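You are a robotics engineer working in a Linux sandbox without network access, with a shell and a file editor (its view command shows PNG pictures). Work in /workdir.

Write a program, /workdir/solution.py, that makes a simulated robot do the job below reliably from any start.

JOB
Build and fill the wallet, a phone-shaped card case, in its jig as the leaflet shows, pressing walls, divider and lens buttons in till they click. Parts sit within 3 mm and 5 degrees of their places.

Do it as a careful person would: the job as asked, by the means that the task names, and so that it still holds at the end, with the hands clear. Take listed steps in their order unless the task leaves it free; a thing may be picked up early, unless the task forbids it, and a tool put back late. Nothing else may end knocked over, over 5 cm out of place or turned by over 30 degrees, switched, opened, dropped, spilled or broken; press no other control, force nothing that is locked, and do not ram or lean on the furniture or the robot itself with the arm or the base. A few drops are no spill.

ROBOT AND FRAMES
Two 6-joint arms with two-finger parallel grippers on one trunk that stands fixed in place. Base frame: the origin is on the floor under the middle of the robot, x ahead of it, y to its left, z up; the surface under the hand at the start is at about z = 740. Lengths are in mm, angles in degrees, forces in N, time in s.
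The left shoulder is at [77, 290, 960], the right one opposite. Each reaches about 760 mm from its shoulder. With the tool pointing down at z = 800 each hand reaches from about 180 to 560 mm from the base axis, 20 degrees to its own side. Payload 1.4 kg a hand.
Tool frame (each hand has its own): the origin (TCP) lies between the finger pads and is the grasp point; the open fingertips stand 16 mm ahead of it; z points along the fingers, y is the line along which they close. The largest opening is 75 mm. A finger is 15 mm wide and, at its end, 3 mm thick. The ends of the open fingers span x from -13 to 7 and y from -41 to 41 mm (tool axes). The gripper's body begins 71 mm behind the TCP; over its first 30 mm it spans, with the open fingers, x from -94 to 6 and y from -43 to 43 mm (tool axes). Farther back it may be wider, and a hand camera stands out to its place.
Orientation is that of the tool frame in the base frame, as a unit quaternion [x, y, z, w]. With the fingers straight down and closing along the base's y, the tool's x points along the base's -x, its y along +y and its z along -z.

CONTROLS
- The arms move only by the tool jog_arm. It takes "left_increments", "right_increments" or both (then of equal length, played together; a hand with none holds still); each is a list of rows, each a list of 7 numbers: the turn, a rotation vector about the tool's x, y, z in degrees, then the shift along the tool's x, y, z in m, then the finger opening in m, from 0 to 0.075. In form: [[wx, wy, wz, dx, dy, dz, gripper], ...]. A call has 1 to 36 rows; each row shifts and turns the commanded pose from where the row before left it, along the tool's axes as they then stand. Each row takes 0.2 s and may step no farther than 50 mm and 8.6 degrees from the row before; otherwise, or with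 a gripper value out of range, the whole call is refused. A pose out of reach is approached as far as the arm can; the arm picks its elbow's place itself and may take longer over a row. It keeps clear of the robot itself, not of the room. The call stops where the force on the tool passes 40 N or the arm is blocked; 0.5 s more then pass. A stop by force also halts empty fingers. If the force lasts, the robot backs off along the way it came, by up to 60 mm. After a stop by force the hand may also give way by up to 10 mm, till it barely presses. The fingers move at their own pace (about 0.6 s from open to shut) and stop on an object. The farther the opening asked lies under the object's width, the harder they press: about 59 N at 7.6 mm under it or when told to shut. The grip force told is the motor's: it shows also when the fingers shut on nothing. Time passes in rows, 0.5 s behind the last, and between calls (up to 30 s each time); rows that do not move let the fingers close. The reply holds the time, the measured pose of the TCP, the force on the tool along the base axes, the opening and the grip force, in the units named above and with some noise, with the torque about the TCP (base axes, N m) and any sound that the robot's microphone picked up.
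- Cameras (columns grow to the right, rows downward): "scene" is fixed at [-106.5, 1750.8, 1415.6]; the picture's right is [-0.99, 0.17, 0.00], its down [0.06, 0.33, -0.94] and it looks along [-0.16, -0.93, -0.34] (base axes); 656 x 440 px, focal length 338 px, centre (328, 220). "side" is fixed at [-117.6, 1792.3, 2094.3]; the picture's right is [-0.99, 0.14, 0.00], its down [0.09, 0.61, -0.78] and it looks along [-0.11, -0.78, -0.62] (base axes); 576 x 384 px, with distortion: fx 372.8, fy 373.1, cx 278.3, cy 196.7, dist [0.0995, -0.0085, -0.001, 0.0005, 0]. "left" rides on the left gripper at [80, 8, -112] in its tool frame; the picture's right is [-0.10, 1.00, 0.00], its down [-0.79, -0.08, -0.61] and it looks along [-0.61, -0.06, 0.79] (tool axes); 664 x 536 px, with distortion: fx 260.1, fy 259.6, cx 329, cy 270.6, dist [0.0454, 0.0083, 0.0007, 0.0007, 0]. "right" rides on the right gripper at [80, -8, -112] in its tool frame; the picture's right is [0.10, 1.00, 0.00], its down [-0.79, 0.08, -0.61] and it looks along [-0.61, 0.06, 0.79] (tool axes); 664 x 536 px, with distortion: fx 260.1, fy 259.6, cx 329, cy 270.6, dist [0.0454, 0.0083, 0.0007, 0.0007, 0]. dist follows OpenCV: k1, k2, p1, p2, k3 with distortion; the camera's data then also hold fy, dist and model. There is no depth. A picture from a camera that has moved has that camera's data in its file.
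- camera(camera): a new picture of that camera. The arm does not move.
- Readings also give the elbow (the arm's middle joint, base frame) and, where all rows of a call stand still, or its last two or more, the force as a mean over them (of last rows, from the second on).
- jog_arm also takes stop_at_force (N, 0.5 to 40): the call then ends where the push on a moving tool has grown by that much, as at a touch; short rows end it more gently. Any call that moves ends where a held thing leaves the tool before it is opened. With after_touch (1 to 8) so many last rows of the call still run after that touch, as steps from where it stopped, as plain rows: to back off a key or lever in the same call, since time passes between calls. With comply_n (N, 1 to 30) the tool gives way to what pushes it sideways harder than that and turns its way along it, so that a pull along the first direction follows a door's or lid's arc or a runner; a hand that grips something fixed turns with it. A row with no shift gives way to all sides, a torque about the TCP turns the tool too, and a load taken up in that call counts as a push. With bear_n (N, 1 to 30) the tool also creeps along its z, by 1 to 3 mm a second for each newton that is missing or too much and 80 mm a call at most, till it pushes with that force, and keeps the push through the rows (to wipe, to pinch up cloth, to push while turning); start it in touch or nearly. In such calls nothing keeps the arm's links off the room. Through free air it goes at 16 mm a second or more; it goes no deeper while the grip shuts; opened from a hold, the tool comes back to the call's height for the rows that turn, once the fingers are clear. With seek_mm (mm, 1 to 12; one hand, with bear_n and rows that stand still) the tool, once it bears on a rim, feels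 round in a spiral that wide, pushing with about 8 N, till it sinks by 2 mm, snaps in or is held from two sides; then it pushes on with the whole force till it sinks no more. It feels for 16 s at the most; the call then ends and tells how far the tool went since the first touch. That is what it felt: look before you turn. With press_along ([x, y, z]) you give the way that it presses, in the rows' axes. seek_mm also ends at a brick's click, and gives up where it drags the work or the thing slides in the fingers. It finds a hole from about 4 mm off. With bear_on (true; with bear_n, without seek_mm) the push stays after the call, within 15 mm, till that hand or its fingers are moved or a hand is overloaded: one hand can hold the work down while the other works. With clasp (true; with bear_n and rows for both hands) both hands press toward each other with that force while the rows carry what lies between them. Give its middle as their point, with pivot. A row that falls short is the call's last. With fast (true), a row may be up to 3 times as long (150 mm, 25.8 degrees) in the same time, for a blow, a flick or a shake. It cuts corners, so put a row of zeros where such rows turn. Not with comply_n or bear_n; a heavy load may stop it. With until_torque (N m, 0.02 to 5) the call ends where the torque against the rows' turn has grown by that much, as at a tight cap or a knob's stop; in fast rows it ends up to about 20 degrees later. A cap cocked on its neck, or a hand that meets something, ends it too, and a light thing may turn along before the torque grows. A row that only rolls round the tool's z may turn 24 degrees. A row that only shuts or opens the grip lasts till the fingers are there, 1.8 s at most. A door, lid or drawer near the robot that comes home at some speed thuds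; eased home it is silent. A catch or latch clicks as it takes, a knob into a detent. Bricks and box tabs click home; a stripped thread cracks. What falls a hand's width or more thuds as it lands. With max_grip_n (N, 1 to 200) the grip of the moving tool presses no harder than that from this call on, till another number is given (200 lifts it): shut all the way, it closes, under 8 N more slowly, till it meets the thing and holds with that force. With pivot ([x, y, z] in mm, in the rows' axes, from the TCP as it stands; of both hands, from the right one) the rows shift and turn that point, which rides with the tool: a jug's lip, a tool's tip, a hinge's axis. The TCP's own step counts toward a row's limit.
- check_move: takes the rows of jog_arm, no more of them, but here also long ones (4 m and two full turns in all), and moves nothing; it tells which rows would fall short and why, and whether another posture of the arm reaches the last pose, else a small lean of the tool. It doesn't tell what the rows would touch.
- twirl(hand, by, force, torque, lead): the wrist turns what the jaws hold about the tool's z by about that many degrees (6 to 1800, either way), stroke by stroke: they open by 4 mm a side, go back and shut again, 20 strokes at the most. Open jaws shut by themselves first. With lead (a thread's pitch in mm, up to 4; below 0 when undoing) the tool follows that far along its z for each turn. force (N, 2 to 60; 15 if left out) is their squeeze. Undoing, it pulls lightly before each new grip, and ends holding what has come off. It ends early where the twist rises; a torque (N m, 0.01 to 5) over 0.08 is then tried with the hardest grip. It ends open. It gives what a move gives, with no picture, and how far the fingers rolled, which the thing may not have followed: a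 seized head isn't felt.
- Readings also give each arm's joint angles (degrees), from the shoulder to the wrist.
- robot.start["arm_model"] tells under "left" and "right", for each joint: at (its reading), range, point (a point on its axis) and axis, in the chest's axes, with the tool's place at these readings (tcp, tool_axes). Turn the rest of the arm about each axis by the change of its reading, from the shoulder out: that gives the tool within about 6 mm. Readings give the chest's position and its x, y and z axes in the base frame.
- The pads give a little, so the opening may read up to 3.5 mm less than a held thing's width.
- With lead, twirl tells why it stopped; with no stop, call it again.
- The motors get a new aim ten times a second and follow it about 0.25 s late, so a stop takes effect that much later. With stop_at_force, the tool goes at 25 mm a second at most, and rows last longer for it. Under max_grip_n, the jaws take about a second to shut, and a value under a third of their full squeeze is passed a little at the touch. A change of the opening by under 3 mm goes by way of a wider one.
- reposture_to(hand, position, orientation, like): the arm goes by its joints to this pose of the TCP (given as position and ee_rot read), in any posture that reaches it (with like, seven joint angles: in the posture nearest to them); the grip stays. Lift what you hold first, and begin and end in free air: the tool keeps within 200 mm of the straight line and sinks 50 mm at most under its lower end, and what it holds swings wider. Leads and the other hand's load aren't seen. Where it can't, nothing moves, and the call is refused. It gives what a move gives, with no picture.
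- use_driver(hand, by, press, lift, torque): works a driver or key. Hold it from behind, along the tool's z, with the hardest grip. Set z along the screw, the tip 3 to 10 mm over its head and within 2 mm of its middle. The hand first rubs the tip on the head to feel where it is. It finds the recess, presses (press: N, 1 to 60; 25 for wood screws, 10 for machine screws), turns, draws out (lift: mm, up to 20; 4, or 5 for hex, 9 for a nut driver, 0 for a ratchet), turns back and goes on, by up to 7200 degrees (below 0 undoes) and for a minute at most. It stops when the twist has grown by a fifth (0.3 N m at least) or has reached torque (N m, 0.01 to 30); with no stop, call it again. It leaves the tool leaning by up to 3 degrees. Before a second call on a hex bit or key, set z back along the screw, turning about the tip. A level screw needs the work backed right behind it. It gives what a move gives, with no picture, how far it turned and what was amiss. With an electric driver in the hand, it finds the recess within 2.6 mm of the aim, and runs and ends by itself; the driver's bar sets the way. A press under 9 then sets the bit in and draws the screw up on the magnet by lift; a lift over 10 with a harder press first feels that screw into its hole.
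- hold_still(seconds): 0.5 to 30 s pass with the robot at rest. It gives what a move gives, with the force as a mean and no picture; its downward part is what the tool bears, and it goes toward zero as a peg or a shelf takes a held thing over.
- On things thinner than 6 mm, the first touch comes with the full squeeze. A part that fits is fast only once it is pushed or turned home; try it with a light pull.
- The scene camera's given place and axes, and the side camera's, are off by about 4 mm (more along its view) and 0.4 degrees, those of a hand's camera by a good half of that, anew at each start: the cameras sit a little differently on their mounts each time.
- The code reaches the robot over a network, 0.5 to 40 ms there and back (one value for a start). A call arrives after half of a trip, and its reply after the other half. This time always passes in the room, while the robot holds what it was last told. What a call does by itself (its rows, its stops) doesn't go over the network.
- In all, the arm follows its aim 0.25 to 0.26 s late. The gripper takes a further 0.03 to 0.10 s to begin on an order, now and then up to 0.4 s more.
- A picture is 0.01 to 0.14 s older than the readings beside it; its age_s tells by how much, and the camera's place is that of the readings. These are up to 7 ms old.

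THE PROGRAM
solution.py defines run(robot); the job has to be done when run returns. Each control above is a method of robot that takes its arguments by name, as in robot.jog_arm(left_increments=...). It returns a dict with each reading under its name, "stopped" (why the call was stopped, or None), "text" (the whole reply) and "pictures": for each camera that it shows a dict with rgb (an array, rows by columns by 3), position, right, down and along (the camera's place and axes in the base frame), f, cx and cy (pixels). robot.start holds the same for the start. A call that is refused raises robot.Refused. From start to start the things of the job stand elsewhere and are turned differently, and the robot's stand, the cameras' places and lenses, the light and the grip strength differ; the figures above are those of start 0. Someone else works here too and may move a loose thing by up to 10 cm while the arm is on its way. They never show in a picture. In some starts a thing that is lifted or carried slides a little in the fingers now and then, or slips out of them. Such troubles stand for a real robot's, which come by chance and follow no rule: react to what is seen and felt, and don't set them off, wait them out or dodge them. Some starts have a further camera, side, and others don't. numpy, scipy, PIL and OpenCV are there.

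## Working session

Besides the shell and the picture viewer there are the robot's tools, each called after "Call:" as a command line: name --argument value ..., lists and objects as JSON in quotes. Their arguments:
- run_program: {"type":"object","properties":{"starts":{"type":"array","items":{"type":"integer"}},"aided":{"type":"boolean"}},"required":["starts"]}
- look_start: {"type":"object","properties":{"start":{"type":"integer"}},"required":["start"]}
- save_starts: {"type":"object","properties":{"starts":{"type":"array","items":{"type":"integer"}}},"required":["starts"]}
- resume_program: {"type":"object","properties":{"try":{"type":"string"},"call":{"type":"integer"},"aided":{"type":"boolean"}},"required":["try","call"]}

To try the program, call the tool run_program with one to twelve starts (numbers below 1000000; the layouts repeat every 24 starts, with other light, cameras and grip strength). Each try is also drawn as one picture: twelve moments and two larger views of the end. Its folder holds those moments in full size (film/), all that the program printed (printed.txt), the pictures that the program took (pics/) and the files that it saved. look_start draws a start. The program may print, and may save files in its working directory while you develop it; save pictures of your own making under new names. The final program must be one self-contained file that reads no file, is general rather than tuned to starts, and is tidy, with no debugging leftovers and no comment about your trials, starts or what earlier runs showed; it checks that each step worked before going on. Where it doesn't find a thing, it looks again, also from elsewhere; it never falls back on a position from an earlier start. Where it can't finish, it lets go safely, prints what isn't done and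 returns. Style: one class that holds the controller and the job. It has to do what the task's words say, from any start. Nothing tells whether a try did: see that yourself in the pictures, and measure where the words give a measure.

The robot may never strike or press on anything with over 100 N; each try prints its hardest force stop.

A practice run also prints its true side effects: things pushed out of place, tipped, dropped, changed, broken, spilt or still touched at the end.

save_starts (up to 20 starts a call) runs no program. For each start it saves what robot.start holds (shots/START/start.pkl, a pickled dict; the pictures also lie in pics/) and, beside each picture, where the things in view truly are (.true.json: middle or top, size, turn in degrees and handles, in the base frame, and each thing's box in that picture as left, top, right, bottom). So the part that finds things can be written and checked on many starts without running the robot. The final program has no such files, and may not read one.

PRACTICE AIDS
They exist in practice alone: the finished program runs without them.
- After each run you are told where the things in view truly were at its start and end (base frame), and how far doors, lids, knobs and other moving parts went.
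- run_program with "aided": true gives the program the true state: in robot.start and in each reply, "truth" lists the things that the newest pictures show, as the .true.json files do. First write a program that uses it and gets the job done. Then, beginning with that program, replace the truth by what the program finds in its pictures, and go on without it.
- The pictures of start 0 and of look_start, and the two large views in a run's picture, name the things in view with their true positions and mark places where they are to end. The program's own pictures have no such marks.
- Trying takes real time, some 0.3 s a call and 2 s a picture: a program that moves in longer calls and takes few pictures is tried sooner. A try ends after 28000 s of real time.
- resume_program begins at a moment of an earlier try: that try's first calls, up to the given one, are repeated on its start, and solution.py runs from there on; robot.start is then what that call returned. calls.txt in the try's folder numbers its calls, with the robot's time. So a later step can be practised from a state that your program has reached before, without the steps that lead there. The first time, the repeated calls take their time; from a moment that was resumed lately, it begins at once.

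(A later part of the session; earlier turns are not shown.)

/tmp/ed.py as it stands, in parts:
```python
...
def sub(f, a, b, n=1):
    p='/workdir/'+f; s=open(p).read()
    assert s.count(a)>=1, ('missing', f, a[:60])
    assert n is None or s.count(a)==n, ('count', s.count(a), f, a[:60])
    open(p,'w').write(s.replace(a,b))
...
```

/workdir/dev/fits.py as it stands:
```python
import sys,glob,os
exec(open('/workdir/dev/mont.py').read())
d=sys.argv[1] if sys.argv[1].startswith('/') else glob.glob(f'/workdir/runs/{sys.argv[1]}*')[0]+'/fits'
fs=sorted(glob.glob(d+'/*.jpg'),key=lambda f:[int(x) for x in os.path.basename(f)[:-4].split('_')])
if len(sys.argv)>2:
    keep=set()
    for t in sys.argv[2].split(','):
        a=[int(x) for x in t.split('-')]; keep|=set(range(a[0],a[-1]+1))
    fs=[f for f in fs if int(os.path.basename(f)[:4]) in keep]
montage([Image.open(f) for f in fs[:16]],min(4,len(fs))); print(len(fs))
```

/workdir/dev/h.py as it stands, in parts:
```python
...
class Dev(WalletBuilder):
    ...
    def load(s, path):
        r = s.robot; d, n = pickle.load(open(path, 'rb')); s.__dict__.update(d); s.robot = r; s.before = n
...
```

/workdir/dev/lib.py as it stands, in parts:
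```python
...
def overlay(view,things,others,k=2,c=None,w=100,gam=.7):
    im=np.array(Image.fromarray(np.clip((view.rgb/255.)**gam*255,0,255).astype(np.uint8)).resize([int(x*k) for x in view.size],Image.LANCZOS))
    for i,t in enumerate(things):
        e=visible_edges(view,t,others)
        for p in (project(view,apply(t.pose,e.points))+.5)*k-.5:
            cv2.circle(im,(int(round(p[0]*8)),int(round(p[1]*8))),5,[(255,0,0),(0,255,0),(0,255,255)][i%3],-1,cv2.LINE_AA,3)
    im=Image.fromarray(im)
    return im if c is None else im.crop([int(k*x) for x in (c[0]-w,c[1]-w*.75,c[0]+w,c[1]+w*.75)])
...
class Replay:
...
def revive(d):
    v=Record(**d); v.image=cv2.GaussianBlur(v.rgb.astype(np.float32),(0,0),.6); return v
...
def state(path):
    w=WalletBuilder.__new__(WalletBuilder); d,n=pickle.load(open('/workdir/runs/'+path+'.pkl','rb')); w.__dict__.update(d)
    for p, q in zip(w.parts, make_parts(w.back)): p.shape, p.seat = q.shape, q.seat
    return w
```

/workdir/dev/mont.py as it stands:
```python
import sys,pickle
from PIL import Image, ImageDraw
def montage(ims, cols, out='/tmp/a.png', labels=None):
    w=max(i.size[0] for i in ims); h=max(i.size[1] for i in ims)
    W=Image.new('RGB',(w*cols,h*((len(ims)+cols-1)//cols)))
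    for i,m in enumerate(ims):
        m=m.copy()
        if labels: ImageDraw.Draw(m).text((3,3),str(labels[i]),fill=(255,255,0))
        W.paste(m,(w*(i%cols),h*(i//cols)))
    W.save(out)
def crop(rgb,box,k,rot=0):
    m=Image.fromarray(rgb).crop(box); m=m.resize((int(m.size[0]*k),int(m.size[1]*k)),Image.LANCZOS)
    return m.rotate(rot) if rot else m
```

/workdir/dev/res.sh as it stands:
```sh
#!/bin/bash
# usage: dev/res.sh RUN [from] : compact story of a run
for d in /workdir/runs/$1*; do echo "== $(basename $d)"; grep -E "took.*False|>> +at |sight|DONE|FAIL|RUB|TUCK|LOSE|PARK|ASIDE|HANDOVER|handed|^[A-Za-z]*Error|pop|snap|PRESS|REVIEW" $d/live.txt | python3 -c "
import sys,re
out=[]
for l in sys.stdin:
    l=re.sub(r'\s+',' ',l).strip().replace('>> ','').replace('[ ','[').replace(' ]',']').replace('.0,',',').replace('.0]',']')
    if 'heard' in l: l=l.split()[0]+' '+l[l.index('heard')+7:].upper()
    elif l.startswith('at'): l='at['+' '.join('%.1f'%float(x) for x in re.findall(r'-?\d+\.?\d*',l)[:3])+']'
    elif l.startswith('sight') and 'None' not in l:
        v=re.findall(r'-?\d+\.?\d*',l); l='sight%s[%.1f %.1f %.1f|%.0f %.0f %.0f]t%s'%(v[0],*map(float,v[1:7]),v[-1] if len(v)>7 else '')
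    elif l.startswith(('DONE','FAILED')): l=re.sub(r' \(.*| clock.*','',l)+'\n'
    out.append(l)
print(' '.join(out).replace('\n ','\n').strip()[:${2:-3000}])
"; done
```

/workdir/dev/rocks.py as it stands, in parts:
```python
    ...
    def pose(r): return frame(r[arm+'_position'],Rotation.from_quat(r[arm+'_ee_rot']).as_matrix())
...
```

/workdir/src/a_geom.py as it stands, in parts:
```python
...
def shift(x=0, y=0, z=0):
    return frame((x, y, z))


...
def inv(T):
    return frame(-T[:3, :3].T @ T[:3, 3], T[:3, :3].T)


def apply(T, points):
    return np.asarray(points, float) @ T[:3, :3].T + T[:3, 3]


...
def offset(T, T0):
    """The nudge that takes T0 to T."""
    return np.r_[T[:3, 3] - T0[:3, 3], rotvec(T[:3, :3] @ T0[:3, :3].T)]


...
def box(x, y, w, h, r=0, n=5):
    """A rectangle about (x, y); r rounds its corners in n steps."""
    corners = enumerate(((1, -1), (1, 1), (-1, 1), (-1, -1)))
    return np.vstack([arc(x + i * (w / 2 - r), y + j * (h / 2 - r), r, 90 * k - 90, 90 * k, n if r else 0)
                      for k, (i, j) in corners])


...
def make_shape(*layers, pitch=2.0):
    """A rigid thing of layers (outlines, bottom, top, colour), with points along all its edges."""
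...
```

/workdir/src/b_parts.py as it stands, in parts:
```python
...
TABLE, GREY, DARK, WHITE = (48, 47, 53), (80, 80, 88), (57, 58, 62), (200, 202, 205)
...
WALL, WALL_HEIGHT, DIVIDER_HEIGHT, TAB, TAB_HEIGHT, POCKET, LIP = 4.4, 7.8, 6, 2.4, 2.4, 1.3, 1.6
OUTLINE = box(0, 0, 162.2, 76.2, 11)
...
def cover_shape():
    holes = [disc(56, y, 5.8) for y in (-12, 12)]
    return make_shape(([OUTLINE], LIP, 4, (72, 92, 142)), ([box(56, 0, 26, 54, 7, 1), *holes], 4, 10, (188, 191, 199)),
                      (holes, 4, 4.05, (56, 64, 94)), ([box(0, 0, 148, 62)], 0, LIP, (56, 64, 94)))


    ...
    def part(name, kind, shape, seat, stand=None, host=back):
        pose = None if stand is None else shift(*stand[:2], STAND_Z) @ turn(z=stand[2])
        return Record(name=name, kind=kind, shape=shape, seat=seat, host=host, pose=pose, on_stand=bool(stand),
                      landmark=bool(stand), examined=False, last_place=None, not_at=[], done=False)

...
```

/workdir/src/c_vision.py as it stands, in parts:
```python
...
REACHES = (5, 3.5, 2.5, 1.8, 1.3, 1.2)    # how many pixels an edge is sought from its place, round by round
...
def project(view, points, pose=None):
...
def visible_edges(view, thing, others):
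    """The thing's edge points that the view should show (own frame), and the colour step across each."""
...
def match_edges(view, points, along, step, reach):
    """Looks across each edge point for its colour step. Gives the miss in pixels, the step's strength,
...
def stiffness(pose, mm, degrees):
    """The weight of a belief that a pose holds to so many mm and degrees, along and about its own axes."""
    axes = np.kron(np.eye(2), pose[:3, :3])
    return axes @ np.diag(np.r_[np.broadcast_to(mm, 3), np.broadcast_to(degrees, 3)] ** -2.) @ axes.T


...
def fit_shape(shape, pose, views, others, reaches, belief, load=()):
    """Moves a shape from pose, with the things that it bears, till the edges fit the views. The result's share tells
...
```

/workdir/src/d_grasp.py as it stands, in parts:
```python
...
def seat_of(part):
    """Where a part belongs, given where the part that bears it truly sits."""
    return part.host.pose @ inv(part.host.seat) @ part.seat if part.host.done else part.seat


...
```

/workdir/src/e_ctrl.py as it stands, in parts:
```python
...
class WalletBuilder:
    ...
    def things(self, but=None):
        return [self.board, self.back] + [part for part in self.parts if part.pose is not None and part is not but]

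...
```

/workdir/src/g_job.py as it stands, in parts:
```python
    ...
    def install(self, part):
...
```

View /tmp/a.png

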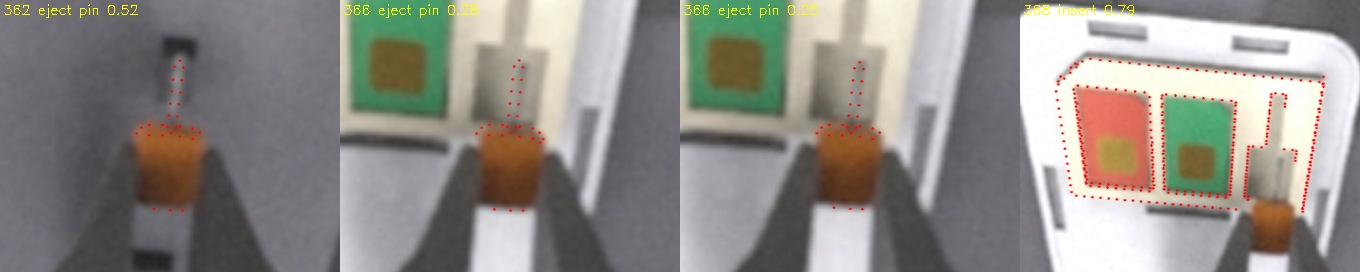

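```bash
cd /workdir; for r in 034_start0 034_start11 035_start4 036_start11 030_start5; do echo == $r; grep -A70 "TAKE.*cover" runs/$r/live.txt | grep -E "TAKE|refit cover|measure|took|  at|land|sight" | head -12 | cut -c1-150; done
```

```text
== 034_start0
>> TAKE 733 cover right cost 8.4 open 39 35 grip [56.   0.   5.5] tilt 23 
   refit cover 1 share 0.63 n 243 moved [ 0.41 -1.07  0.07  0.77 -0.22  0.02]
   refit cover 1 share 0.49 n 156 moved [-0.25  0.93  0.39  0.18 -0.14 -0.21]
>> measure 747 True changed [-0.86  0.26 -0.22  0.21 -0.18  0.14]
>> took 747 True gap 24.8 [-0.28  0.26 -0.11  0.21 -0.31  0.14]
   refit cover 1 share 0.48 n 166 moved [-0.01  0.01 -0.05 -0.1   0.02  0.01]
   refit cover 2 share 0.55 n 360 moved [ 0.05  1.78 -0.63 -0.84  0.39  0.4 ]
>> measure 752 True True False changed [-0.01  0.    0.07 -0.02  0.1  -0.  ]
>> land 753 760 Fz 1.5 clicks 6 1 [0.13 0.65 1.38]
>> sight 768 [-1.18  3.4  -1.16  1.21  1.08  0.18] ([526.0, 55.0, 766.0], -90.0, 2)
>> land 770 776 Fz 3.8 clicks 6 2 [0.83 1.96 0.77]
>> TAKE 839 cover right cost 8.9 open 39 35 grip [56.   0.   5.5] tilt 23 
== 034_start11
>> TAKE 636 cover right cost 6.2 open 39 35 grip [56.   0.   5.5] tilt 15 
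   refit cover 1 share 0.70 n 246 moved [ 0.81  0.39 -0.02 -0.07  0.04  0.29]
   refit cover 1 share 0.62 n 199 moved [ 0.02  0.11 -0.02  0.4  -0.4  -0.48]
>> measure 648 True changed [ 0.28  0.02 -0.46  0.51 -0.4   0.36]
>> took 648 True gap 25.0 [ 1.37  0.02 -0.66  0.51 -0.25  0.36]
   refit cover 1 share 0.57 n 194 moved [-0.05 -0.02 -0.05  0.02  0.    0.05]
>> measure 653 True True False changed [-0.01  0.05  0.06 -0.01 -0.02 -0.04]
>> land 654 663 Fz 3.3 clicks 5 0 [-0.84 -0.25  1.56]
>>    at [-0.92  0.26  2.55  0.18  0.02  0.06]
>> sight 672 [ 1.07  1.11 -2.83  0.49 -0.94  0.28] ([478.0, 56.0, 766.0], -89.0, 2)
>> land 674 680 Fz 4.9 clicks 5 1 [0.35 1.61 1.61]
>> TAKE 742 cover right cost 6.6 open 39 35 grip [56.   0.   5.5] tilt 15 
== 035_start4
>> TAKE 609 cover right cost 8.4 open 39 35 grip [56.   0.   5.5] tilt 23 
   refit cover 1 share 0.63 n 241 moved [ 0.05 -0.93  0.17  0.78 -0.09  0.24]
   refit cover 1 share 0.64 n 201 moved [-0.03  0.32  0.08 -0.28 -0.21  0.35]
>> measure 621 True changed [-0.75  0.05 -0.    0.06  0.28 -0.4 ]
>> took 621 True gap 24.7 [-0.19  0.05  1.18  0.06  0.04 -0.4 ]
   refit cover 1 share 0.57 n 194 moved [-0.06 -0.05 -0.07 -0.06  0.04  0.18]
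   refit cover 2 share 0.61 n 402 moved [ 0.04  0.9  -0.31 -0.46  0.17 -0.45]
>> measure 626 True True False changed [-0.09  0.06  0.15 -0.11  0.06 -0.16]
>> land 627 637 Fz 3.5 clicks 5 0 [0.61 0.92 0.72]
>>    at [ 0.53  1.34  1.24  0.3  -0.01 -0.07]
>> land 639 642 Fz 3.2 clicks 6 1 [1.1  1.71 0.49]
>>    at [-0.75  2.51  8.74  0.8   0.21 -0.09]
== 036_start11
>> TAKE 555 cover right cost 6.1 open 39 35 grip [56.   0.   5.5] tilt 15 
   refit cover 1 share 0.70 n 246 moved [ 0.83  0.27 -0.08  0.08 -0.46 -0.02]
   refit cover 1 share 0.62 n 194 moved [-0.09  0.3   0.03  0.52 -0.07 -0.12]
>> measure 571 True changed [-0.15  0.1  -0.06  0.1  -0.52  0.1 ]
>> took 571 True gap 24.8 [-0.15  0.1   0.32  0.1  -0.14  0.1 ]
   refit cover 1 share 0.54 n 181 moved [ 0.01  0.05 -0.04  0.03  0.02  0.01]
   refit cover 2 share 0.57 n 377 moved [-0.03  2.02 -1.01 -0.66  0.58  0.22]
>> measure 576 True True False changed [-0.04 -0.01  0.07 -0.02 -0.03 -0.01]
>> land 577 581 Fz 2.2 clicks 5 0 [0.36 0.3  0.15]
>>    at [-0.16  0.48  1.37  0.42  0.14  0.1 ]
>> sight 590 [-0.39  2.5   0.86  1.67 -0.15  0.43] ([477.0, 55.0, 766.0], -90.0, 2)
>> land 592 596 Fz 2.5 clicks 5 0 [ 0.21 -0.05 -0.38]
== 030_start5
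>> TAKE 607 cover right cost 3.2 open 39 35 grip [56.  0.  5.] tilt 8 
   refit cover 1 share 0.77 n 271 moved [ 0.3  -0.53  0.04  0.16 -0.03  0.2 ]
>> took 638 False gap 43.7 
>> TAKE 638 cover right cost 3.2 open 39 35 grip [56.  0.  5.] tilt 8 
   refit cover 1 share 0.74 n 258 moved [ 2.18 -0.21 -0.07 -0.31 -0.3   4.04]
   refit cover 1 share 0.68 n 214 moved [-0.1   0.95  0.21  0.06 -0.02  0.09]
>> measure 653 True changed [-1.06  0.03 -0.09  0.01 -0.06 -0.09]
>> took 653 True gap 25.0 [-1.94  0.03  0.33  0.01 -0.01 -0.09]
   refit cover 1 share 0.67 n 221 moved [ 0.23 -0.06  0.15 -0.1  -0.15 -0.18]
   refit cover 2 share 0.58 n 351 moved [-0.    0.51 -0.39 -0.16  0.06  0.16]
>> measure 658 True True False changed [ 0.19 -0.22 -0.32  0.17  0.1   0.16]
>> land 659 669 Fz 5.5 clicks 7 2 [-0.29  1.5   1.26]
```

```bash
cd /workdir; python3 dev/fits.py 036_start11 556-590; cat dev/lib.py | head -60
```

```text
7
import glob,pickle,json,time,os
exec(compile("".join(open(f).read() for f in sorted(glob.glob("/workdir/src/*.py"))),"src","exec"))
exec(open('/workdir/dev/mont.py').read())
np.set_printoptions(suppress=True,linewidth=200,precision=2)
def overlay(view,things,others,k=2,c=None,w=100,gam=.7):
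    im=np.array(Image.fromarray(np.clip((view.rgb/255.)**gam*255,0,255).astype(np.uint8)).resize([int(x*k) for x in view.size],Image.LANCZOS))
    for i,t in enumerate(things):
        e=visible_edges(view,t,others)
        for p in (project(view,apply(t.pose,e.points))+.5)*k-.5:
            cv2.circle(im,(int(round(p[0]*8)),int(round(p[1]*8))),5,[(255,0,0),(0,255,0),(0,255,255)][i%3],-1,cv2.LINE_AA,3)
    im=Image.fromarray(im)
    return im if c is None else im.crop([int(k*x) for x in (c[0]-w,c[1]-w*.75,c[0]+w,c[1]+w*.75)])
class Fake:
    def __init__(s,start): s.start=start; s.pic=None
    def camera(s,camera): return s.pic or s.start
def start_of(n): return pickle.load(open(f'/workdir/shots/{n}/start.pkl','rb'))
def truth_of(n):
    T={}
    for f in glob.glob(f'/workdir/shots/{n}/pics/*.true.json'):
        for t in json.load(open(f))['things']: T[t['name'],tuple(t['centre'])]=t
    return list(T.values())
def load_run(run):
    d=glob.glob(f'/workdir/runs/{run}*')[0]
    S,C=pickle.load(open(d+'/calls.pkl','rb'))
    fs=[f for f in sorted(glob.glob(d+'/pics/*.png'),key=lambda f:int(os.path.basename(f).split('_')[0])) if not os.path.basename(f).startswith('000')]
    class Lazy(dict):
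        def __missing__(s,k): return np.array(Image.open(s['file']).convert('RGB'))
    for c in S.get('pictures',{}): S['pictures'][c]=Lazy(S['pictures'][c],file=f'{d}/pics/000_{c}.png')
    cams=[c for c in C if c[0]=='camera']
    for c,f in zip(cams,fs[-len(cams):]):
        h=c[1]['camera']; c[2]['pictures'][h]=Lazy(c[2]['pictures'][h],file=f)
    return d,S,C
class Replay:
    class Refused(Exception): pass
    def __init__(s,run): s.dir,s.start,s.C=load_run(run); s.i=0; s.stop=10**9
    def __getattr__(s,name):
        def call(**kw):
            if s.i>=min(s.stop,len(s.C)): raise StopIteration
            c=s.C[s.i]; s.i+=1
            assert c[0]==name,(s.i,c[0],name)
            return c[2]
        return call
def revive(d):
    v=Record(**d); v.image=cv2.GaussianBlur(v.rgb.astype(np.float32),(0,0),.6); return v
def shown(run,name): return [revive(d) for d in pickle.load(open(glob.glob(f'/workdir/runs/{run}*')[0]+f'/show_{name}.pkl','rb'))]
def unpack(d):
    d=dict(d); d['rgb']=cv2.imdecode(d.pop('png'),1); d['hidden']=cv2.imdecode(d.pop('hid'),0); return revive(d)
SURVEYS=[0,1,2,4,6,7,8,9,11,12,15,23]
def survey_of(n):
    D=pickle.load(open(glob.glob(f'/workdir/runs/*_start{n}/survey.pkl')[-1],'rb'))
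    w=WalletBuilder(Fake(start_of(n))); w.errors[:3]=D['board']
    D['views']=[unpack(v) for v in D['survey']]; D['first']=[unpack(v) for v in D['first']]
    return w,D
def state(path):
    w=WalletBuilder.__new__(WalletBuilder); d,n=pickle.load(open('/workdir/runs/'+path+'.pkl','rb')); w.__dict__.update(d)
    for p, q in zip(w.parts, make_parts(w.back)): p.shape, p.seat = q.shape, q.seat
    return w
```

View /tmp/a.png

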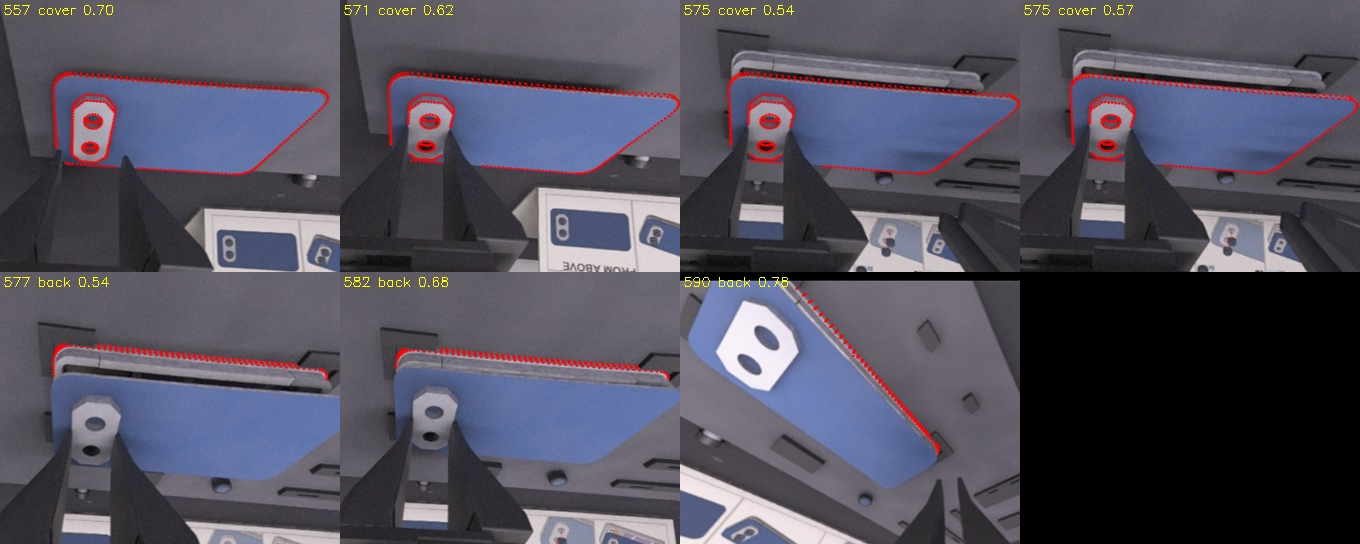

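```bash
cd /workdir; cat > dev/cov1.py <<'EOF'
import sys
exec(open('/workdir/dev/lib.py').read())
run=sys.argv[1]
d,n=pickle.load(open('/workdir/runs/'+run+'/k11.pkl','rb'))
R=Replay(run); R.i=n
class W(WalletBuilder):
    def refit(s, part, views, *a, **k):
        f=super().refit(part, views, *a, **k)
        if part.kind=='cover':
            s.got.append((R.i, [{k:x for k,x in vars(v).items() if k!='image'} for v in views], part.pose, f.pose, [p.pose for p in s.parts], s.back.pose))
            if len(views)==2: raise StopIteration
        return f
w=W.__new__(W); w.__dict__.update(d); w.robot=R; w.got=[]
try: w.install(w.cover)
except StopIteration: pass
print([ (g[0],len(g[1])) for g in w.got])
pickle.dump(w.got,open('/tmp/cov_%s.pkl'%run,'wb'))
EOF
for r in 036_start11 035_start4; do python3 dev/cov1.py $r 2>&1 | tail -3; done
```

```text
[(557, 1), (571, 1), (575, 1), (575, 2)]
[(611, 1), (621, 1), (625, 1), (625, 2)]
```

```bash
cd /workdir; cat > dev/cov2.py <<'EOF'
import sys
exec(open('/workdir/dev/lib.py').read())
ims=[]
for run in ('036_start11','035_start4'):
    G=pickle.load(open('/tmp/cov_%s.pkl'%run,'rb')); w=state(run+'/k11')
    n,vs,p0,p1,poses,back=G[-1]; vs=[revive(v) for v in vs]
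    for p,T in zip(w.parts,poses): p.pose=T
    c=w.cover; oth=w.things(c); print(run,'cams',[v.pose[:3,3] for v in vs],'cover',p0[:3,3])
    for name,V in (('watch',vs[:1]),('own',vs[1:]),('both',vs)):
        for st in (p0,p1):
            f=fit_shape(c.shape,st,V,oth,REACHES,stiffness(np.eye(4),10,10)); print(' ',name,'%.2f'%f.share,offset(f.pose,p0))
    f=fit_shape(c.shape,p1,vs,oth,REACHES,stiffness(np.eye(4),10,10))
    for v in vs:
        cc=project(v,apply(f.pose,(40,0,4))); ims.append(overlay(v,[f],oth,4,cc,85,.9))
    for k in (0,):
        n,v0,q0,q1,_,_=G[k]; v=revive(v0[0]); f=fit_shape(c.shape,q1,[v],oth,REACHES,stiffness(np.eye(4),10,10)); print('  stand free',f.share,offset(f.pose,q1))
montage(ims,2)
EOF
python3 dev/cov2.py
```

```text
036_start11 cams [array([-189.49,    1.94,  835.35]), array([  63.39, -109.17,  886.52])] cover [ -1.72  -3.1  778.6 ]
  watch 0.65 [-0.76  2.34 -0.82 -1.    0.58  0.37]
  watch 0.65 [-0.72  2.34 -0.83 -0.98  0.57  0.38]
  own 0.53 [-0.    0.4  -0.32  0.07  0.2   0.36]
  own 0.54 [-0.03  0.68 -0.5  -0.05  0.33  0.68]
  both 0.57 [-0.03  2.02 -1.01 -0.66  0.59  0.24]
  both 0.57 [-0.04  2.02 -1.01 -0.66  0.59  0.23]
  stand free 0.7501144801828115 [-0.12  0.8  -0.94  0.65  0.05  0.02]
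035_start4 cams [array([-184.28,    2.69,  828.92]), array([  61.28, -119.28,  869.81])] cover [  0.94  -2.11 773.93]
  watch 0.65 [-0.41  1.02 -0.17 -0.56  0.22 -0.49]
  watch 0.65 [-0.39  1.01 -0.17 -0.56  0.22 -0.49]
  own 0.57 [-0.09  0.01 -0.15  0.01  0.09  0.3 ]
  own 0.57 [-0.09  0.02 -0.15  0.01  0.09  0.3 ]
  both 0.60 [ 0.05  0.9  -0.31 -0.47  0.17 -0.45]
  both 0.60 [ 0.05  0.9  -0.31 -0.48  0.17 -0.46]
  stand free 0.7171298994742362 [ 0.01 -0.36  0.52  0.27 -0.29 -0.33]
```

View /tmp/a.png

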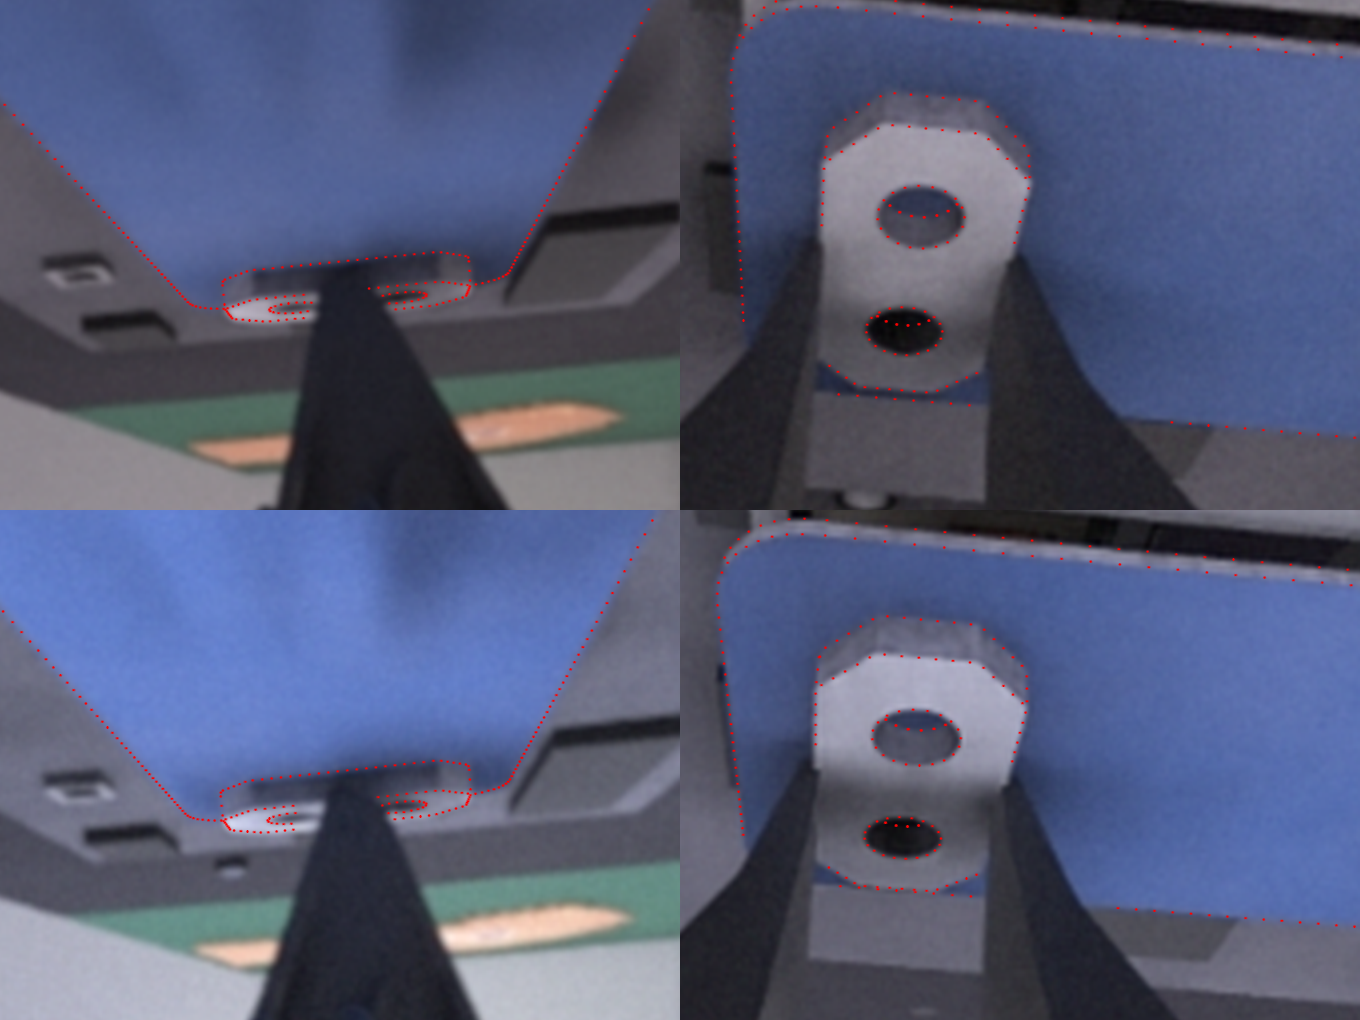

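```bash
cd /workdir; cat > dev/cov3.py <<'EOF'
exec(open('/workdir/dev/lib.py').read())
ims=[]
for run in ('036_start11','035_start4'):
    G=pickle.load(open('/tmp/cov_%s.pkl'%run,'rb'))
    for k,pt in ((0,(60,-38,3)),(1,(60,-38,3)),(3,(-81,-25,3))):
        n,vs,p0,p1,poses,back=G[k]; v=revive(vs[0]); c=project(v,apply(p1,pt)).astype(int)
        im=Image.fromarray(v.rgb).crop((c[0]-36,c[1]-24,c[0]+36,c[1]+24)).resize((432,288),Image.NEAREST); ims.append(im)
        if k==0: print(v.rgb[c[1]-6:c[1]+8,c[0]].tolist())
montage(ims,3)
EOF
python3 dev/cov3.py
```

```text
[[45, 42, 49], [42, 40, 45], [40, 38, 42], [36, 35, 40], [36, 31, 37], [32, 29, 33], [30, 28, 34], [52, 51, 61], [75, 74, 91], [76, 79, 106], [73, 82, 118], [68, 81, 123], [68, 83, 128], [68, 83, 129]]
[[44, 44, 52], [42, 43, 49], [39, 39, 46], [35, 34, 42], [28, 28, 34], [25, 24, 30], [22, 21, 27], [42, 42, 50], [79, 78, 93], [83, 84, 105], [84, 89, 123], [81, 92, 139], [76, 92, 148], [75, 93, 151]]
```

View /tmp/a.png

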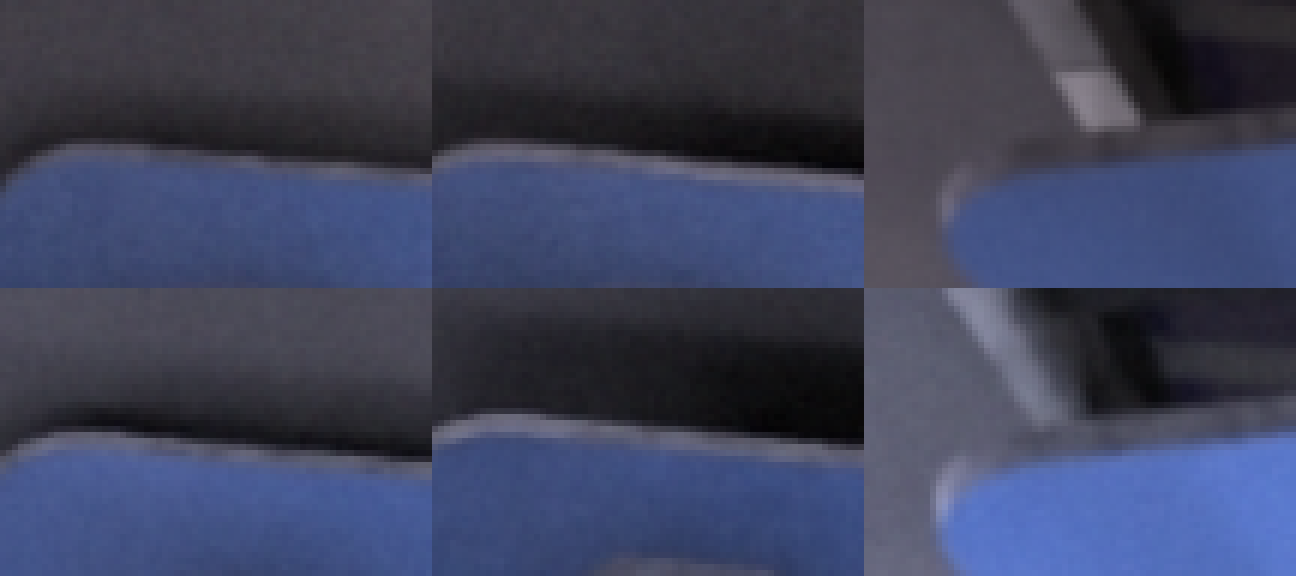

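```bash
cd /workdir; cat dev/ed.py; python3 - <<'EOF'
exec(open('/workdir/dev/ed.py').read())
sub('b_parts.py',"""    return make_shape(([OUTLINE], LIP, 4, (72, 92, 142)), ([box(56, 0, 26, 54, 7, 1), *holes], 4, 10, (188, 191, 199)),
                      (holes, 4, 4.05, (56, 64, 94)), ([box(0, 0, 148, 62)], 0, LIP, (56, 64, 94)))""",
"""    return make_shape(([OUTLINE], 3.95, 4, (72, 92, 142)), ([box(56, 0, 26, 54, 7, 1), *holes], 4, 10, (188, 191, 199)),
                      (holes, 4, 4.05, (56, 64, 94)), ([OUTLINE], LIP, 3.95, (165, 165, 178)), ([box(0, 0, 148, 62)], 0, LIP, DARK))""")
EOF
python3 dev/cov2.py
```

```text
import sys
def sub(f, a, b, n=1):
    p='/workdir/'+f; s=open(p).read()
    assert s.count(a)>=1, ('missing', f, a[:60])
    assert n is None or s.count(a)==n, ('count', s.count(a), f, a[:60])
    open(p,'w').write(s.replace(a,b))
def method(f, name, new):
    """replace a def (function or method) by name"""
    import re
    p='/workdir/'+f; L=open(p).read().split('\n')
    i=[k for k,l in enumerate(L) if re.match(r'\s*def '+name+r'\(',l)]; assert len(i)==1,(name,i); i=i[0]
    ind=len(L[i])-len(L[i].lstrip()); j=i+1
    while j<len(L) and (not L[j].strip() or len(L[j])-len(L[j].lstrip())>ind): j+=1
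    while not L[j-1].strip(): j-=1
    new=new.strip('\n').split('\n') if new.strip() else []
    if not new:
        while j<len(L)-1 and not L[j].strip(): j+=1
    L[i:j]=new; open(p,'w').write('\n'.join(L))
036_start11 cams [array([-189.49,    1.94,  835.35]), array([  63.39, -109.17,  886.52])] cover [ -1.72  -3.1  778.6 ]
  watch 0.65 [-0.76  2.34 -0.82 -1.    0.58  0.37]
  watch 0.65 [-0.72  2.34 -0.83 -0.98  0.57  0.38]
  own 0.53 [-0.    0.4  -0.32  0.07  0.2   0.36]
  own 0.54 [-0.03  0.68 -0.5  -0.05  0.33  0.68]
  both 0.57 [-0.03  2.02 -1.01 -0.66  0.59  0.24]
  both 0.57 [-0.04  2.02 -1.01 -0.66  0.59  0.23]
  stand free 0.7501144801828115 [-0.12  0.8  -0.94  0.65  0.05  0.02]
035_start4 cams [array([-184.28,    2.69,  828.92]), array([  61.28, -119.28,  869.81])] cover [  0.94  -2.11 773.93]
  watch 0.65 [-0.41  1.02 -0.17 -0.56  0.22 -0.49]
  watch 0.65 [-0.39  1.01 -0.17 -0.56  0.22 -0.49]
  own 0.57 [-0.09  0.01 -0.15  0.01  0.09  0.3 ]
  own 0.57 [-0.09  0.02 -0.15  0.01  0.09  0.3 ]
  both 0.60 [ 0.05  0.9  -0.31 -0.47  0.17 -0.45]
  both 0.60 [ 0.05  0.9  -0.31 -0.48  0.17 -0.46]
  stand free 0.7171298994742362 [ 0.01 -0.36  0.52  0.27 -0.29 -0.33]Traceback (most recent call last):
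  File "<stdin>", line 2, in <module>
  File "<string>", line 3, in sub
FileNotFoundError: [Errno 2] No such file or directory: '/workdir/b_parts.py'
```

```bash
cd /workdir; python3 - <<'EOF'
exec(open('/workdir/dev/ed.py').read())
sub('src/b_parts.py',"""    return make_shape(([OUTLINE], LIP, 4, (72, 92, 142)), ([box(56, 0, 26, 54, 7, 1), *holes], 4, 10, (188, 191, 199)),
                      (holes, 4, 4.05, (56, 64, 94)), ([box(0, 0, 148, 62)], 0, LIP, (56, 64, 94)))""",
"""    return make_shape(([OUTLINE], 3.95, 4, (72, 92, 142)), ([box(56, 0, 26, 54, 7, 1), *holes], 4, 10, (188, 191, 199)),
                      (holes, 4, 4.05, (56, 64, 94)), ([OUTLINE], LIP, 3.95, (165, 165, 178)), ([box(0, 0, 148, 62)], 0, LIP, DARK))""")
EOF
python3 dev/cov2.py
```

```text
036_start11 cams [array([-189.49,    1.94,  835.35]), array([  63.39, -109.17,  886.52])] cover [ -1.72  -3.1  778.6 ]
  watch 0.74 [-0.56  2.31 -0.78 -0.83  0.54  0.42]
  watch 0.74 [-0.57  2.31 -0.78 -0.83  0.54  0.43]
  own 0.60 [-0.06  0.26 -0.24  0.09  0.11  0.05]
  own 0.60 [-0.06  0.25 -0.23  0.08  0.1   0.04]
  both 0.68 [-0.05  2.03 -0.99 -0.68  0.58  0.26]
  both 0.68 [-0.04  2.03 -0.99 -0.68  0.58  0.27]
  stand free 0.7959851777086075 [-0.17  0.94 -1.03  0.62  0.07 -0.07]
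035_start4 cams [array([-184.28,    2.69,  828.92]), array([  61.28, -119.28,  869.81])] cover [  0.94  -2.11 773.93]
  watch 0.73 [-0.24  0.99 -0.17 -0.53  0.2  -0.46]
  watch 0.73 [-0.23  0.99 -0.17 -0.52  0.19 -0.45]
  own 0.60 [-0.05 -0.8   0.17  0.42 -0.14 -0.61]
  own 0.60 [-0.05 -0.8   0.17  0.42 -0.14 -0.61]
  both 0.71 [ 0.04  0.92 -0.29 -0.51  0.18 -0.47]
  both 0.71 [ 0.04  0.92 -0.28 -0.51  0.18 -0.47]
  stand free 0.7471948465333089 [-0.03 -0.22  0.45  0.21 -0.25 -0.35]
```

```bash
cd /workdir; cat > dev/cov4.py <<'EOF'
exec(open('/workdir/dev/lib.py').read())
def resid(v,f,oth):
    e=visible_edges(v,f,oth); R=f.pose[:3,:3]
    m,s,mv=match_edges(v,apply(f.pose,e.points),e.along@R.T,e.step,2.)
    P=e.points; out=[]
    top=np.abs(P[:,2]-4)<.01; low=np.abs(P[:,2]-LIP)<.01; bump=P[:,2]>9.9
    G={'near-':(top&(P[:,1]<-38)&(P[:,0]<0),1,-1),'near+':(top&(P[:,1]<-38)&(P[:,0]>0),1,-1),'nearlow':(low&(P[:,1]<-38),1,-1),'far-':(top&(P[:,1]>38)&(P[:,0]<0),1,1),'far+':(top&(P[:,1]>38)&(P[:,0]>0),1,1),
       '-x':(top&(P[:,0]<-81),0,-1),'+x':(top&(P[:,0]>81),0,1),'b-x':(bump&(P[:,0]<43.1),0,-1),'b+x':(bump&(P[:,0]>68.9),0,1),'b-y':(bump&(P[:,1]<-26.9),1,-1),'b+y':(bump&(P[:,1]>26.9),1,1)}
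    for k,(g,ax,sg) in G.items():
        g=g&(s>5)
        if g.sum()>1: out.append('%s %.2f'%(k,np.median(m[g]/(mv[g]@R[:,ax]))*sg))
    return ' '.join(out)
for run in ('036_start11','035_start4'):
    G=pickle.load(open('/tmp/cov_%s.pkl'%run,'rb')); w=state(run+'/k11')
    n,vs,p0,p1,poses,back=G[-1]; vs=[revive(v) for v in vs]
    for p,T in zip(w.parts,poses): p.pose=T
    c=w.cover; oth=w.things(c)
    for name,V in (('watch',vs[:1]),('own',vs[1:]),('both',vs)):
        f=fit_shape(c.shape,p1,V,oth,REACHES,stiffness(np.eye(4),10,10))
        for v in V: print(name,resid(v,f,oth))
    n,v0,q0,q1,_,_=G[0]; v=revive(v0[0]); f=fit_shape(c.shape,q1,[v],oth,REACHES,stiffness(np.eye(4),(2,2,.1),(.1,.1,3))); print('stand',resid(v,f,oth))
EOF
python3 dev/cov4.py
```

```text
watch near- -0.02 near+ 0.13 far- -0.03 far+ 0.39 -x 0.04 b-x 2.33 b+x 2.44 b-y 0.39 b+y 0.01
own near- 0.05 near+ 0.04 nearlow -0.18 far- 0.19 far+ -2.95 -x -0.04 +x -0.04 b-x -0.28 b+x 0.32 b-y -1.12 b+y -0.09
both near- 0.03 near+ 0.01 far- 0.24 far+ 0.90 -x 0.19 b-x 1.70 b+x 3.42 b-y 0.28 b+y 0.58
both near- -0.03 near+ -0.23 nearlow -0.02 far- -0.23 far+ -2.85 -x 0.10 +x 0.11 b-x 0.12 b+x 0.22 b-y 0.31 b+y -0.04
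stand near- 0.10 near+ 0.09 nearlow -1.08 far- 0.24 far+ -0.22 -x -0.42 +x -0.31 b-x -0.16 b+x 0.07 b-y -0.58 b+y -0.10
watch near- -0.01 near+ 0.06 far- -0.02 far+ 0.54 -x 0.06 b-x 1.98 b+x 3.29 b-y 0.35 b+y 0.32
own near- 0.05 near+ 0.07 nearlow -0.28 far- 0.07 far+ -0.75 -x -0.08 +x -0.03 b-x -0.20 b+x 0.27 b-y -1.50 b+y -0.10
both near- 0.04 near+ 0.04 far- 0.13 far+ 0.35 -x 0.05 b-x 1.82 b+x 3.70 b-y 0.33 b+y 0.45
both near- -0.02 near+ -0.25 nearlow -0.10 far- -0.01 far+ -0.78 -x -0.11 +x -0.00 b-x 0.08 b+x 0.15 b-y 0.13 b+y -0.10
stand near- 0.10 near+ 0.13 nearlow -1.34 far- 0.21 far+ 0.10 -x -0.05 +x 0.02 b-x 0.02 b+x 0.17 b-y -1.15 b+y 0.64
```

```bash
cd /workdir; cat > dev/cov5.py <<'EOF'
import sys
exec(open('/workdir/dev/lib.py').read())
run=sys.argv[1]
d,n=pickle.load(open('/workdir/runs/'+run+'/k11.pkl','rb'))
R=Replay(run); R.i=n
class W(WalletBuilder):
    def close_ups(s,*a):
        s.v=super().close_ups(*a); return s.v
    def sight(s, part):
        m=super().sight(part)
        if part.kind=='cover':
            t=[t for t in R.C[R.i-1][2]['truth'] if 'cover' in t['name']][0]
            new=cover_shape(); seed=seat_of(part)
            fs=[fit_shape(new,seed@shift(x,y),s.v,s.things(part),REACHES,stiffness(seed,(2,2,1),3)) for x,y in ((0,0),(3,3),(-3,3),(3,-3),(-3,-3))]
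            f=max(fs,key=lambda f:f.share*f.count**.25)
            print(R.i,'old',m,'new',offset(inv(seed)@f.pose,np.eye(4)),'%.2f'%f.share,[round(v.trust,2) for v in s.v],t['centre'],t['tilt'],[v.pose[:3,3].round() for v in s.v],flush=True)
        return m
w=W.__new__(W); w.__dict__.update(d); w.robot=R; w.got=[]
try: w.install(w.cover)
except (StopIteration,AssertionError) as e: print('end',R.i,e)
EOF
(timeout 550 python3 dev/cov5.py 036_start11 > /tmp/c1.txt 2>&1 &) ; timeout 550 python3 dev/cov5.py 035_start4 2>&1 | tail; sleep 20; cat /tmp/c1.txt; grep -h "true\|cover" runs/036_start11/printed.txt | head -3; dev/res.sh 036_start11 | tail -2 | cut -c1-1200
```

```text
end 638 (638, 'camera', 'jog_arm')
590 old [-0.39  2.5   0.86  1.67 -0.15  0.43] new [-0.37  2.46  0.95  1.54 -0.09  0.54] 0.72 [np.float64(0.88), np.float64(0.71)] [477.0, 55.0, 766.0] 2 [array([ -5.,  -3., 983.]), array([  33., -128.,  942.])]
644 old [-0.59  2.68  0.62  1.59 -0.27  0.27] new [-0.59  2.76  0.58  1.42 -0.11  0.41] 0.69 [np.float64(0.8), np.float64(0.71)] [477.0, 55.0, 766.0] 2 [array([ -3.,  -2., 985.]), array([  31., -127.,  941.])]
666 old [-0.24  2.75  0.65  1.53 -0.33  0.09] new [-0.25  2.81  0.5   1.53 -0.05  0.32] 0.67 [np.float64(0.77), np.float64(0.7)] [477.0, 55.0, 766.0] 2 [array([ -3.,  -2., 986.]), array([  31., -126.,  941.])]
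680 old [-0.42  2.13  0.84  1.84  0.05  0.47] new [-0.46  2.17  0.86  1.71  0.01  0.44] 0.72 [np.float64(0.78), np.float64(0.82)] [477.0, 55.0, 766.0] 2 [array([-50., -67., 968.]), array([ 94., -44., 957.])]
737 old [-1.38  2.15  0.26  2.21  0.05  0.8 ] new [-0.88  1.97  1.1   1.16 -0.02  0.67] 0.63 [np.float64(0.85), np.float64(0.69)] [477.0, 55.0, 766.0] 2 [array([ -3.,  -2., 984.]), array([  32., -127.,  940.])]
750 old [-0.52  1.89  0.85  1.79  0.05  0.51] new [-0.56  1.89  0.88  1.75  0.01  0.48] 0.74 [np.float64(0.76), np.float64(0.87)] [477.0, 55.0, 766.0] 2 [array([-51., -70., 967.]), array([ 92., -43., 957.])]
sight530[0.8 -0.9 0.2|-0 0 -0]t0 DONE 530 purple card
REVIEW 530 sight538[0.7 -0.3 0.2|0 1 1]t0 sight547[0.3 -0.4 0.1|-2 -1 -2]t0 sight555[0.4 -0.5 0.0|-3 -2 0]t0 at[-0.2 0.5 1.4] sight590[-0.4 2.5 0.9|2 -0 0]t2 RUB 590 cover [0.38 -2.5] 597 POP PRESS 599 white end wall 606 SNAP 607 POP PRESS 608 grey end wall PRESS 616 near long wall PRESS 623 far long wall PRESS 631 white end wall 637 SNAP sight644[-0.6 2.7 0.6|2 -0 0]t2 RUB 644 cover [0.58 -2.68] 651 POP PRESS 653 white end wall 659 SNAP sight666[-0.2 2.8 0.7|2 -0 0]t2 RUB 666 cover [0.24 -2.75] sight680[-0.4 2.1 0.8|2 0 0]t2 RUB 680 cover [0.42 -2.13] 687 POP PRESS 689 white end wall 695 SNAP 696 POP PRESS 697 grey end wall PRESS 706 near long wall PRESS 713 far long wall PRESS 720 white end wall 730 SNAP sight737[-1.4 2.1 0.3|2 0 1]t2 RUB 737 cover [1.37 -2.15] sight750[-0.5 1.9 0.8|2 0 1]t2 780 POP at[0.5 -0.6 -1.3] PRESS 784 white end wall PRESS 791 grey end wall PRESS 800 near long wall 805 SNAP sight812[0.8 -1.5 0.2|-1 -2 1]t0 RUB 812 cover [-0.83 1.47] def rub(s, part, *a): log('RUB', s.n(), part.name, *a); super().rub(part, *a) n = s.n(); r = super().land(arm, hold, goal, *a); s.landed = goal if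 arm.held else None; log('land', n, s.n(), 'Fz', s.reply[arm.name + '_force'][2]
```

```bash
cd /workdir; tail -2 /tmp/c1.txt | cut -c1-200; for r in 034 035 036; do dev/res.sh $r 9000 | grep -E "==|insert|pin|sim" | grep -v REVIEW | cut -c1-520; done
```

```text
812 old [ 0.83 -1.5   0.23 -0.75 -1.75  1.48] new [ 0.84 -1.47  0.24 -0.74 -1.75  1.45] 0.54 [np.float64(0.74), np.float64(0.85)] [475.0, 55.0, 765.0] 0 [array([-49., -71., 966.]), array([ 93., -43., 
end 816 
== 034_start0
PARK 37 near long wall at[-0.5 -0.7 -2.4] sight110[0.1 0.3 0.1|0 0 0]t0 DONE 110 insert
sight148[-0.5 -0.8 0.5|-2 -1 -0]t0 TUCK 148 1 sight187[-0.5 -0.3 0.3|0 0 0]t0 DONE 187 red sim
sight252[-1.6 -0.2 1.0|1 1 -1]t4 TUCK 252 0 sight280[0.7 0.2 0.2|3 -1 -0]t0 DONE 280 green sim
sight328[-0.6 0.0 -0.1|-0 -1 2]t0 DONE 328 eject pin
== 034_start11
at[-0.4 -1.0 -0.8] at[-0.8 -1.1 -0.3] at[-0.1 -0.9 -0.2] at[0.4 -0.3 -1.9] sight84[0.1 -0.2 0.0|0 0 -0]t0 DONE 84 insert
sight134[-0.2 -0.6 0.3|0 0 -0]t0 TUCK 134 1 sight159[-0.1 -0.7 0.4|-1 -0 0]t0 DONE 159 red sim
sight210[-0.8 -0.2 0.7|-1 4 -3]t3 TUCK 210 0 sight232[0.1 0.2 0.3|2 -1 2]t0 DONE 232 green sim
sight266[-0.3 -0.6 -0.0|-2 1 -2]t0 TUCK 266 1 sight286[-0.1 0.5 -0.1|-1 -0 2]t0 DONE 286 eject pin
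== 035_start4
PARK 37 insert PARK 60 divider LOSE 97 insert at[0.5 -0.5 -2.1] sight138[0.3 -0.2 0.3|1 -0 -0]t0 DONE 138 insert
sight184[0.6 -0.3 0.3|1 0 -0]t0 DONE 184 red sim
sight214[1.2 -0.0 0.8|0 -4 -2]t3 TUCK 214 0 sight230[-0.5 -0.5 0.1|0 2 -1]t0 TUCK 230 1 sight247[-0.5 -0.3 0.2|2 2 -2]t0 DONE 247 green sim
sight282[-1.5 0.8 0.9|6 6 1]t10 TUCK 282 0 sight298[0.8 -0.6 -0.0|-1 -0 -2]t0 TUCK 298 1 sight315[0.6 -0.7 -0.2|-1 -0 -2]t0 TUCK 315 1 sight328[0.6 -0.7 -0.1|-1 1 -2]t0 DONE 328 eject pin
== 035_start8
at[-0.2 -0.4 -1.3] at[0.1 -0.3 -1.4] sight84[0.1 -0.2 0.1|0 0 0]t0 DONE 84 insert
sight118[1.3 -0.5 1.1|-1 -4 0]t4 TUCK 118 0 sight153[-0.6 -0.4 0.3|-0 0 1]t0 DONE 153 red sim
sight198[-0.0 -0.6 0.5|0 -2 -0]t0 TUCK 198 1 sight231[0.0 -0.6 0.2|1 2 -0]t0 DONE 231 green sim
sight271[-0.1 0.2 -0.3|-1 0 3]t0 TUCK 271 1 sight292[-0.3 -0.8 -0.1|-2 1 -1]t0 TUCK 292 1 sight307[-0.4 -0.8 -0.0|-3 1 -1]t0 TUCK 307 1 sight327[-0.3 -0.8 -0.2|-2 1 -1]t0 DONE 327 eject pin
== 036_start11
at[0.1 -1.5 -0.2] at[-0.4 -0.6 -2.4] sight76[0.1 0.4 0.1|-0 -0 0]t0 DONE 76 insert
sight119[0.3 -0.6 0.1|1 -0 -0]t0 DONE 119 red sim
sight170[0.8 -0.6 0.8|0 -2 1]t3 TUCK 170 0 sight192[-0.3 -0.7 0.5|-0 -1 -0]t0 DONE 192 green sim
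sight232[3.8 0.1 0.7|-1 -8 -0]t8 TUCK 232 0 sight249[0.3 0.4 -0.3|-0 -0 2]t0 DONE 249 eject pin
== 036_start2
PARK 37 near lens at[-0.2 -0.6 -0.3] at[-0.8 0.4 -0.4] at[-0.6 0.7 -0.3] at[-0.3 -0.4 -0.4] at[0.4 0.0 0.1] at[0.5 -0.3 -1.0] at[-0.4 -0.9 -1.0] at[0.2 0.3 0.1] at[-0.8 0.1 -0.1] at[-0.3 -0.2 1.3] at[-0.7 1.3 0.5] at[-0.8 1.7 2.4] ASIDE 196 at[0.5 -0.6 -0.3] at[0.3 -0.1 -1.4] sight252[0.4 0.2 0.1|0 -1 -0]t0 DONE 252 insert
sight303[0.3 0.6 0.1|-0 -1 1]t0 DONE 303 red sim
sight334[0.7 -0.2 0.5|4 -1 -1]t0 TUCK 334 1 sight351[0.5 0.7 0.2|2 -0 0]t0 DONE 351 green sim
sight380[-4.1 0.1 0.9|-1 5 -0]t6 TUCK 380 0 sight398[-3.5 0.3 0.8|-2 5 -1]t5 TUCK 398 0 sight431[-0.9 0.3 0.6|-2 3 1]t5 TUCK 431 1 sight446[-0.8 0.7 0.6|3 3 1]t5 TUCK 446 1 sight460[-0.1 -1.4 0.7|-7 -1 1]t9 TUCK 460 1 sight492[-0.8 1.0 0.1|6 3 -0]t0 took 506 False gap 6.5 PARK 510 eject pin LOSE 514 eject pin LOSE 542 eject pin took 542 False gap 23.6 LOSE 568 eject pin RuntimeError: CAP
```

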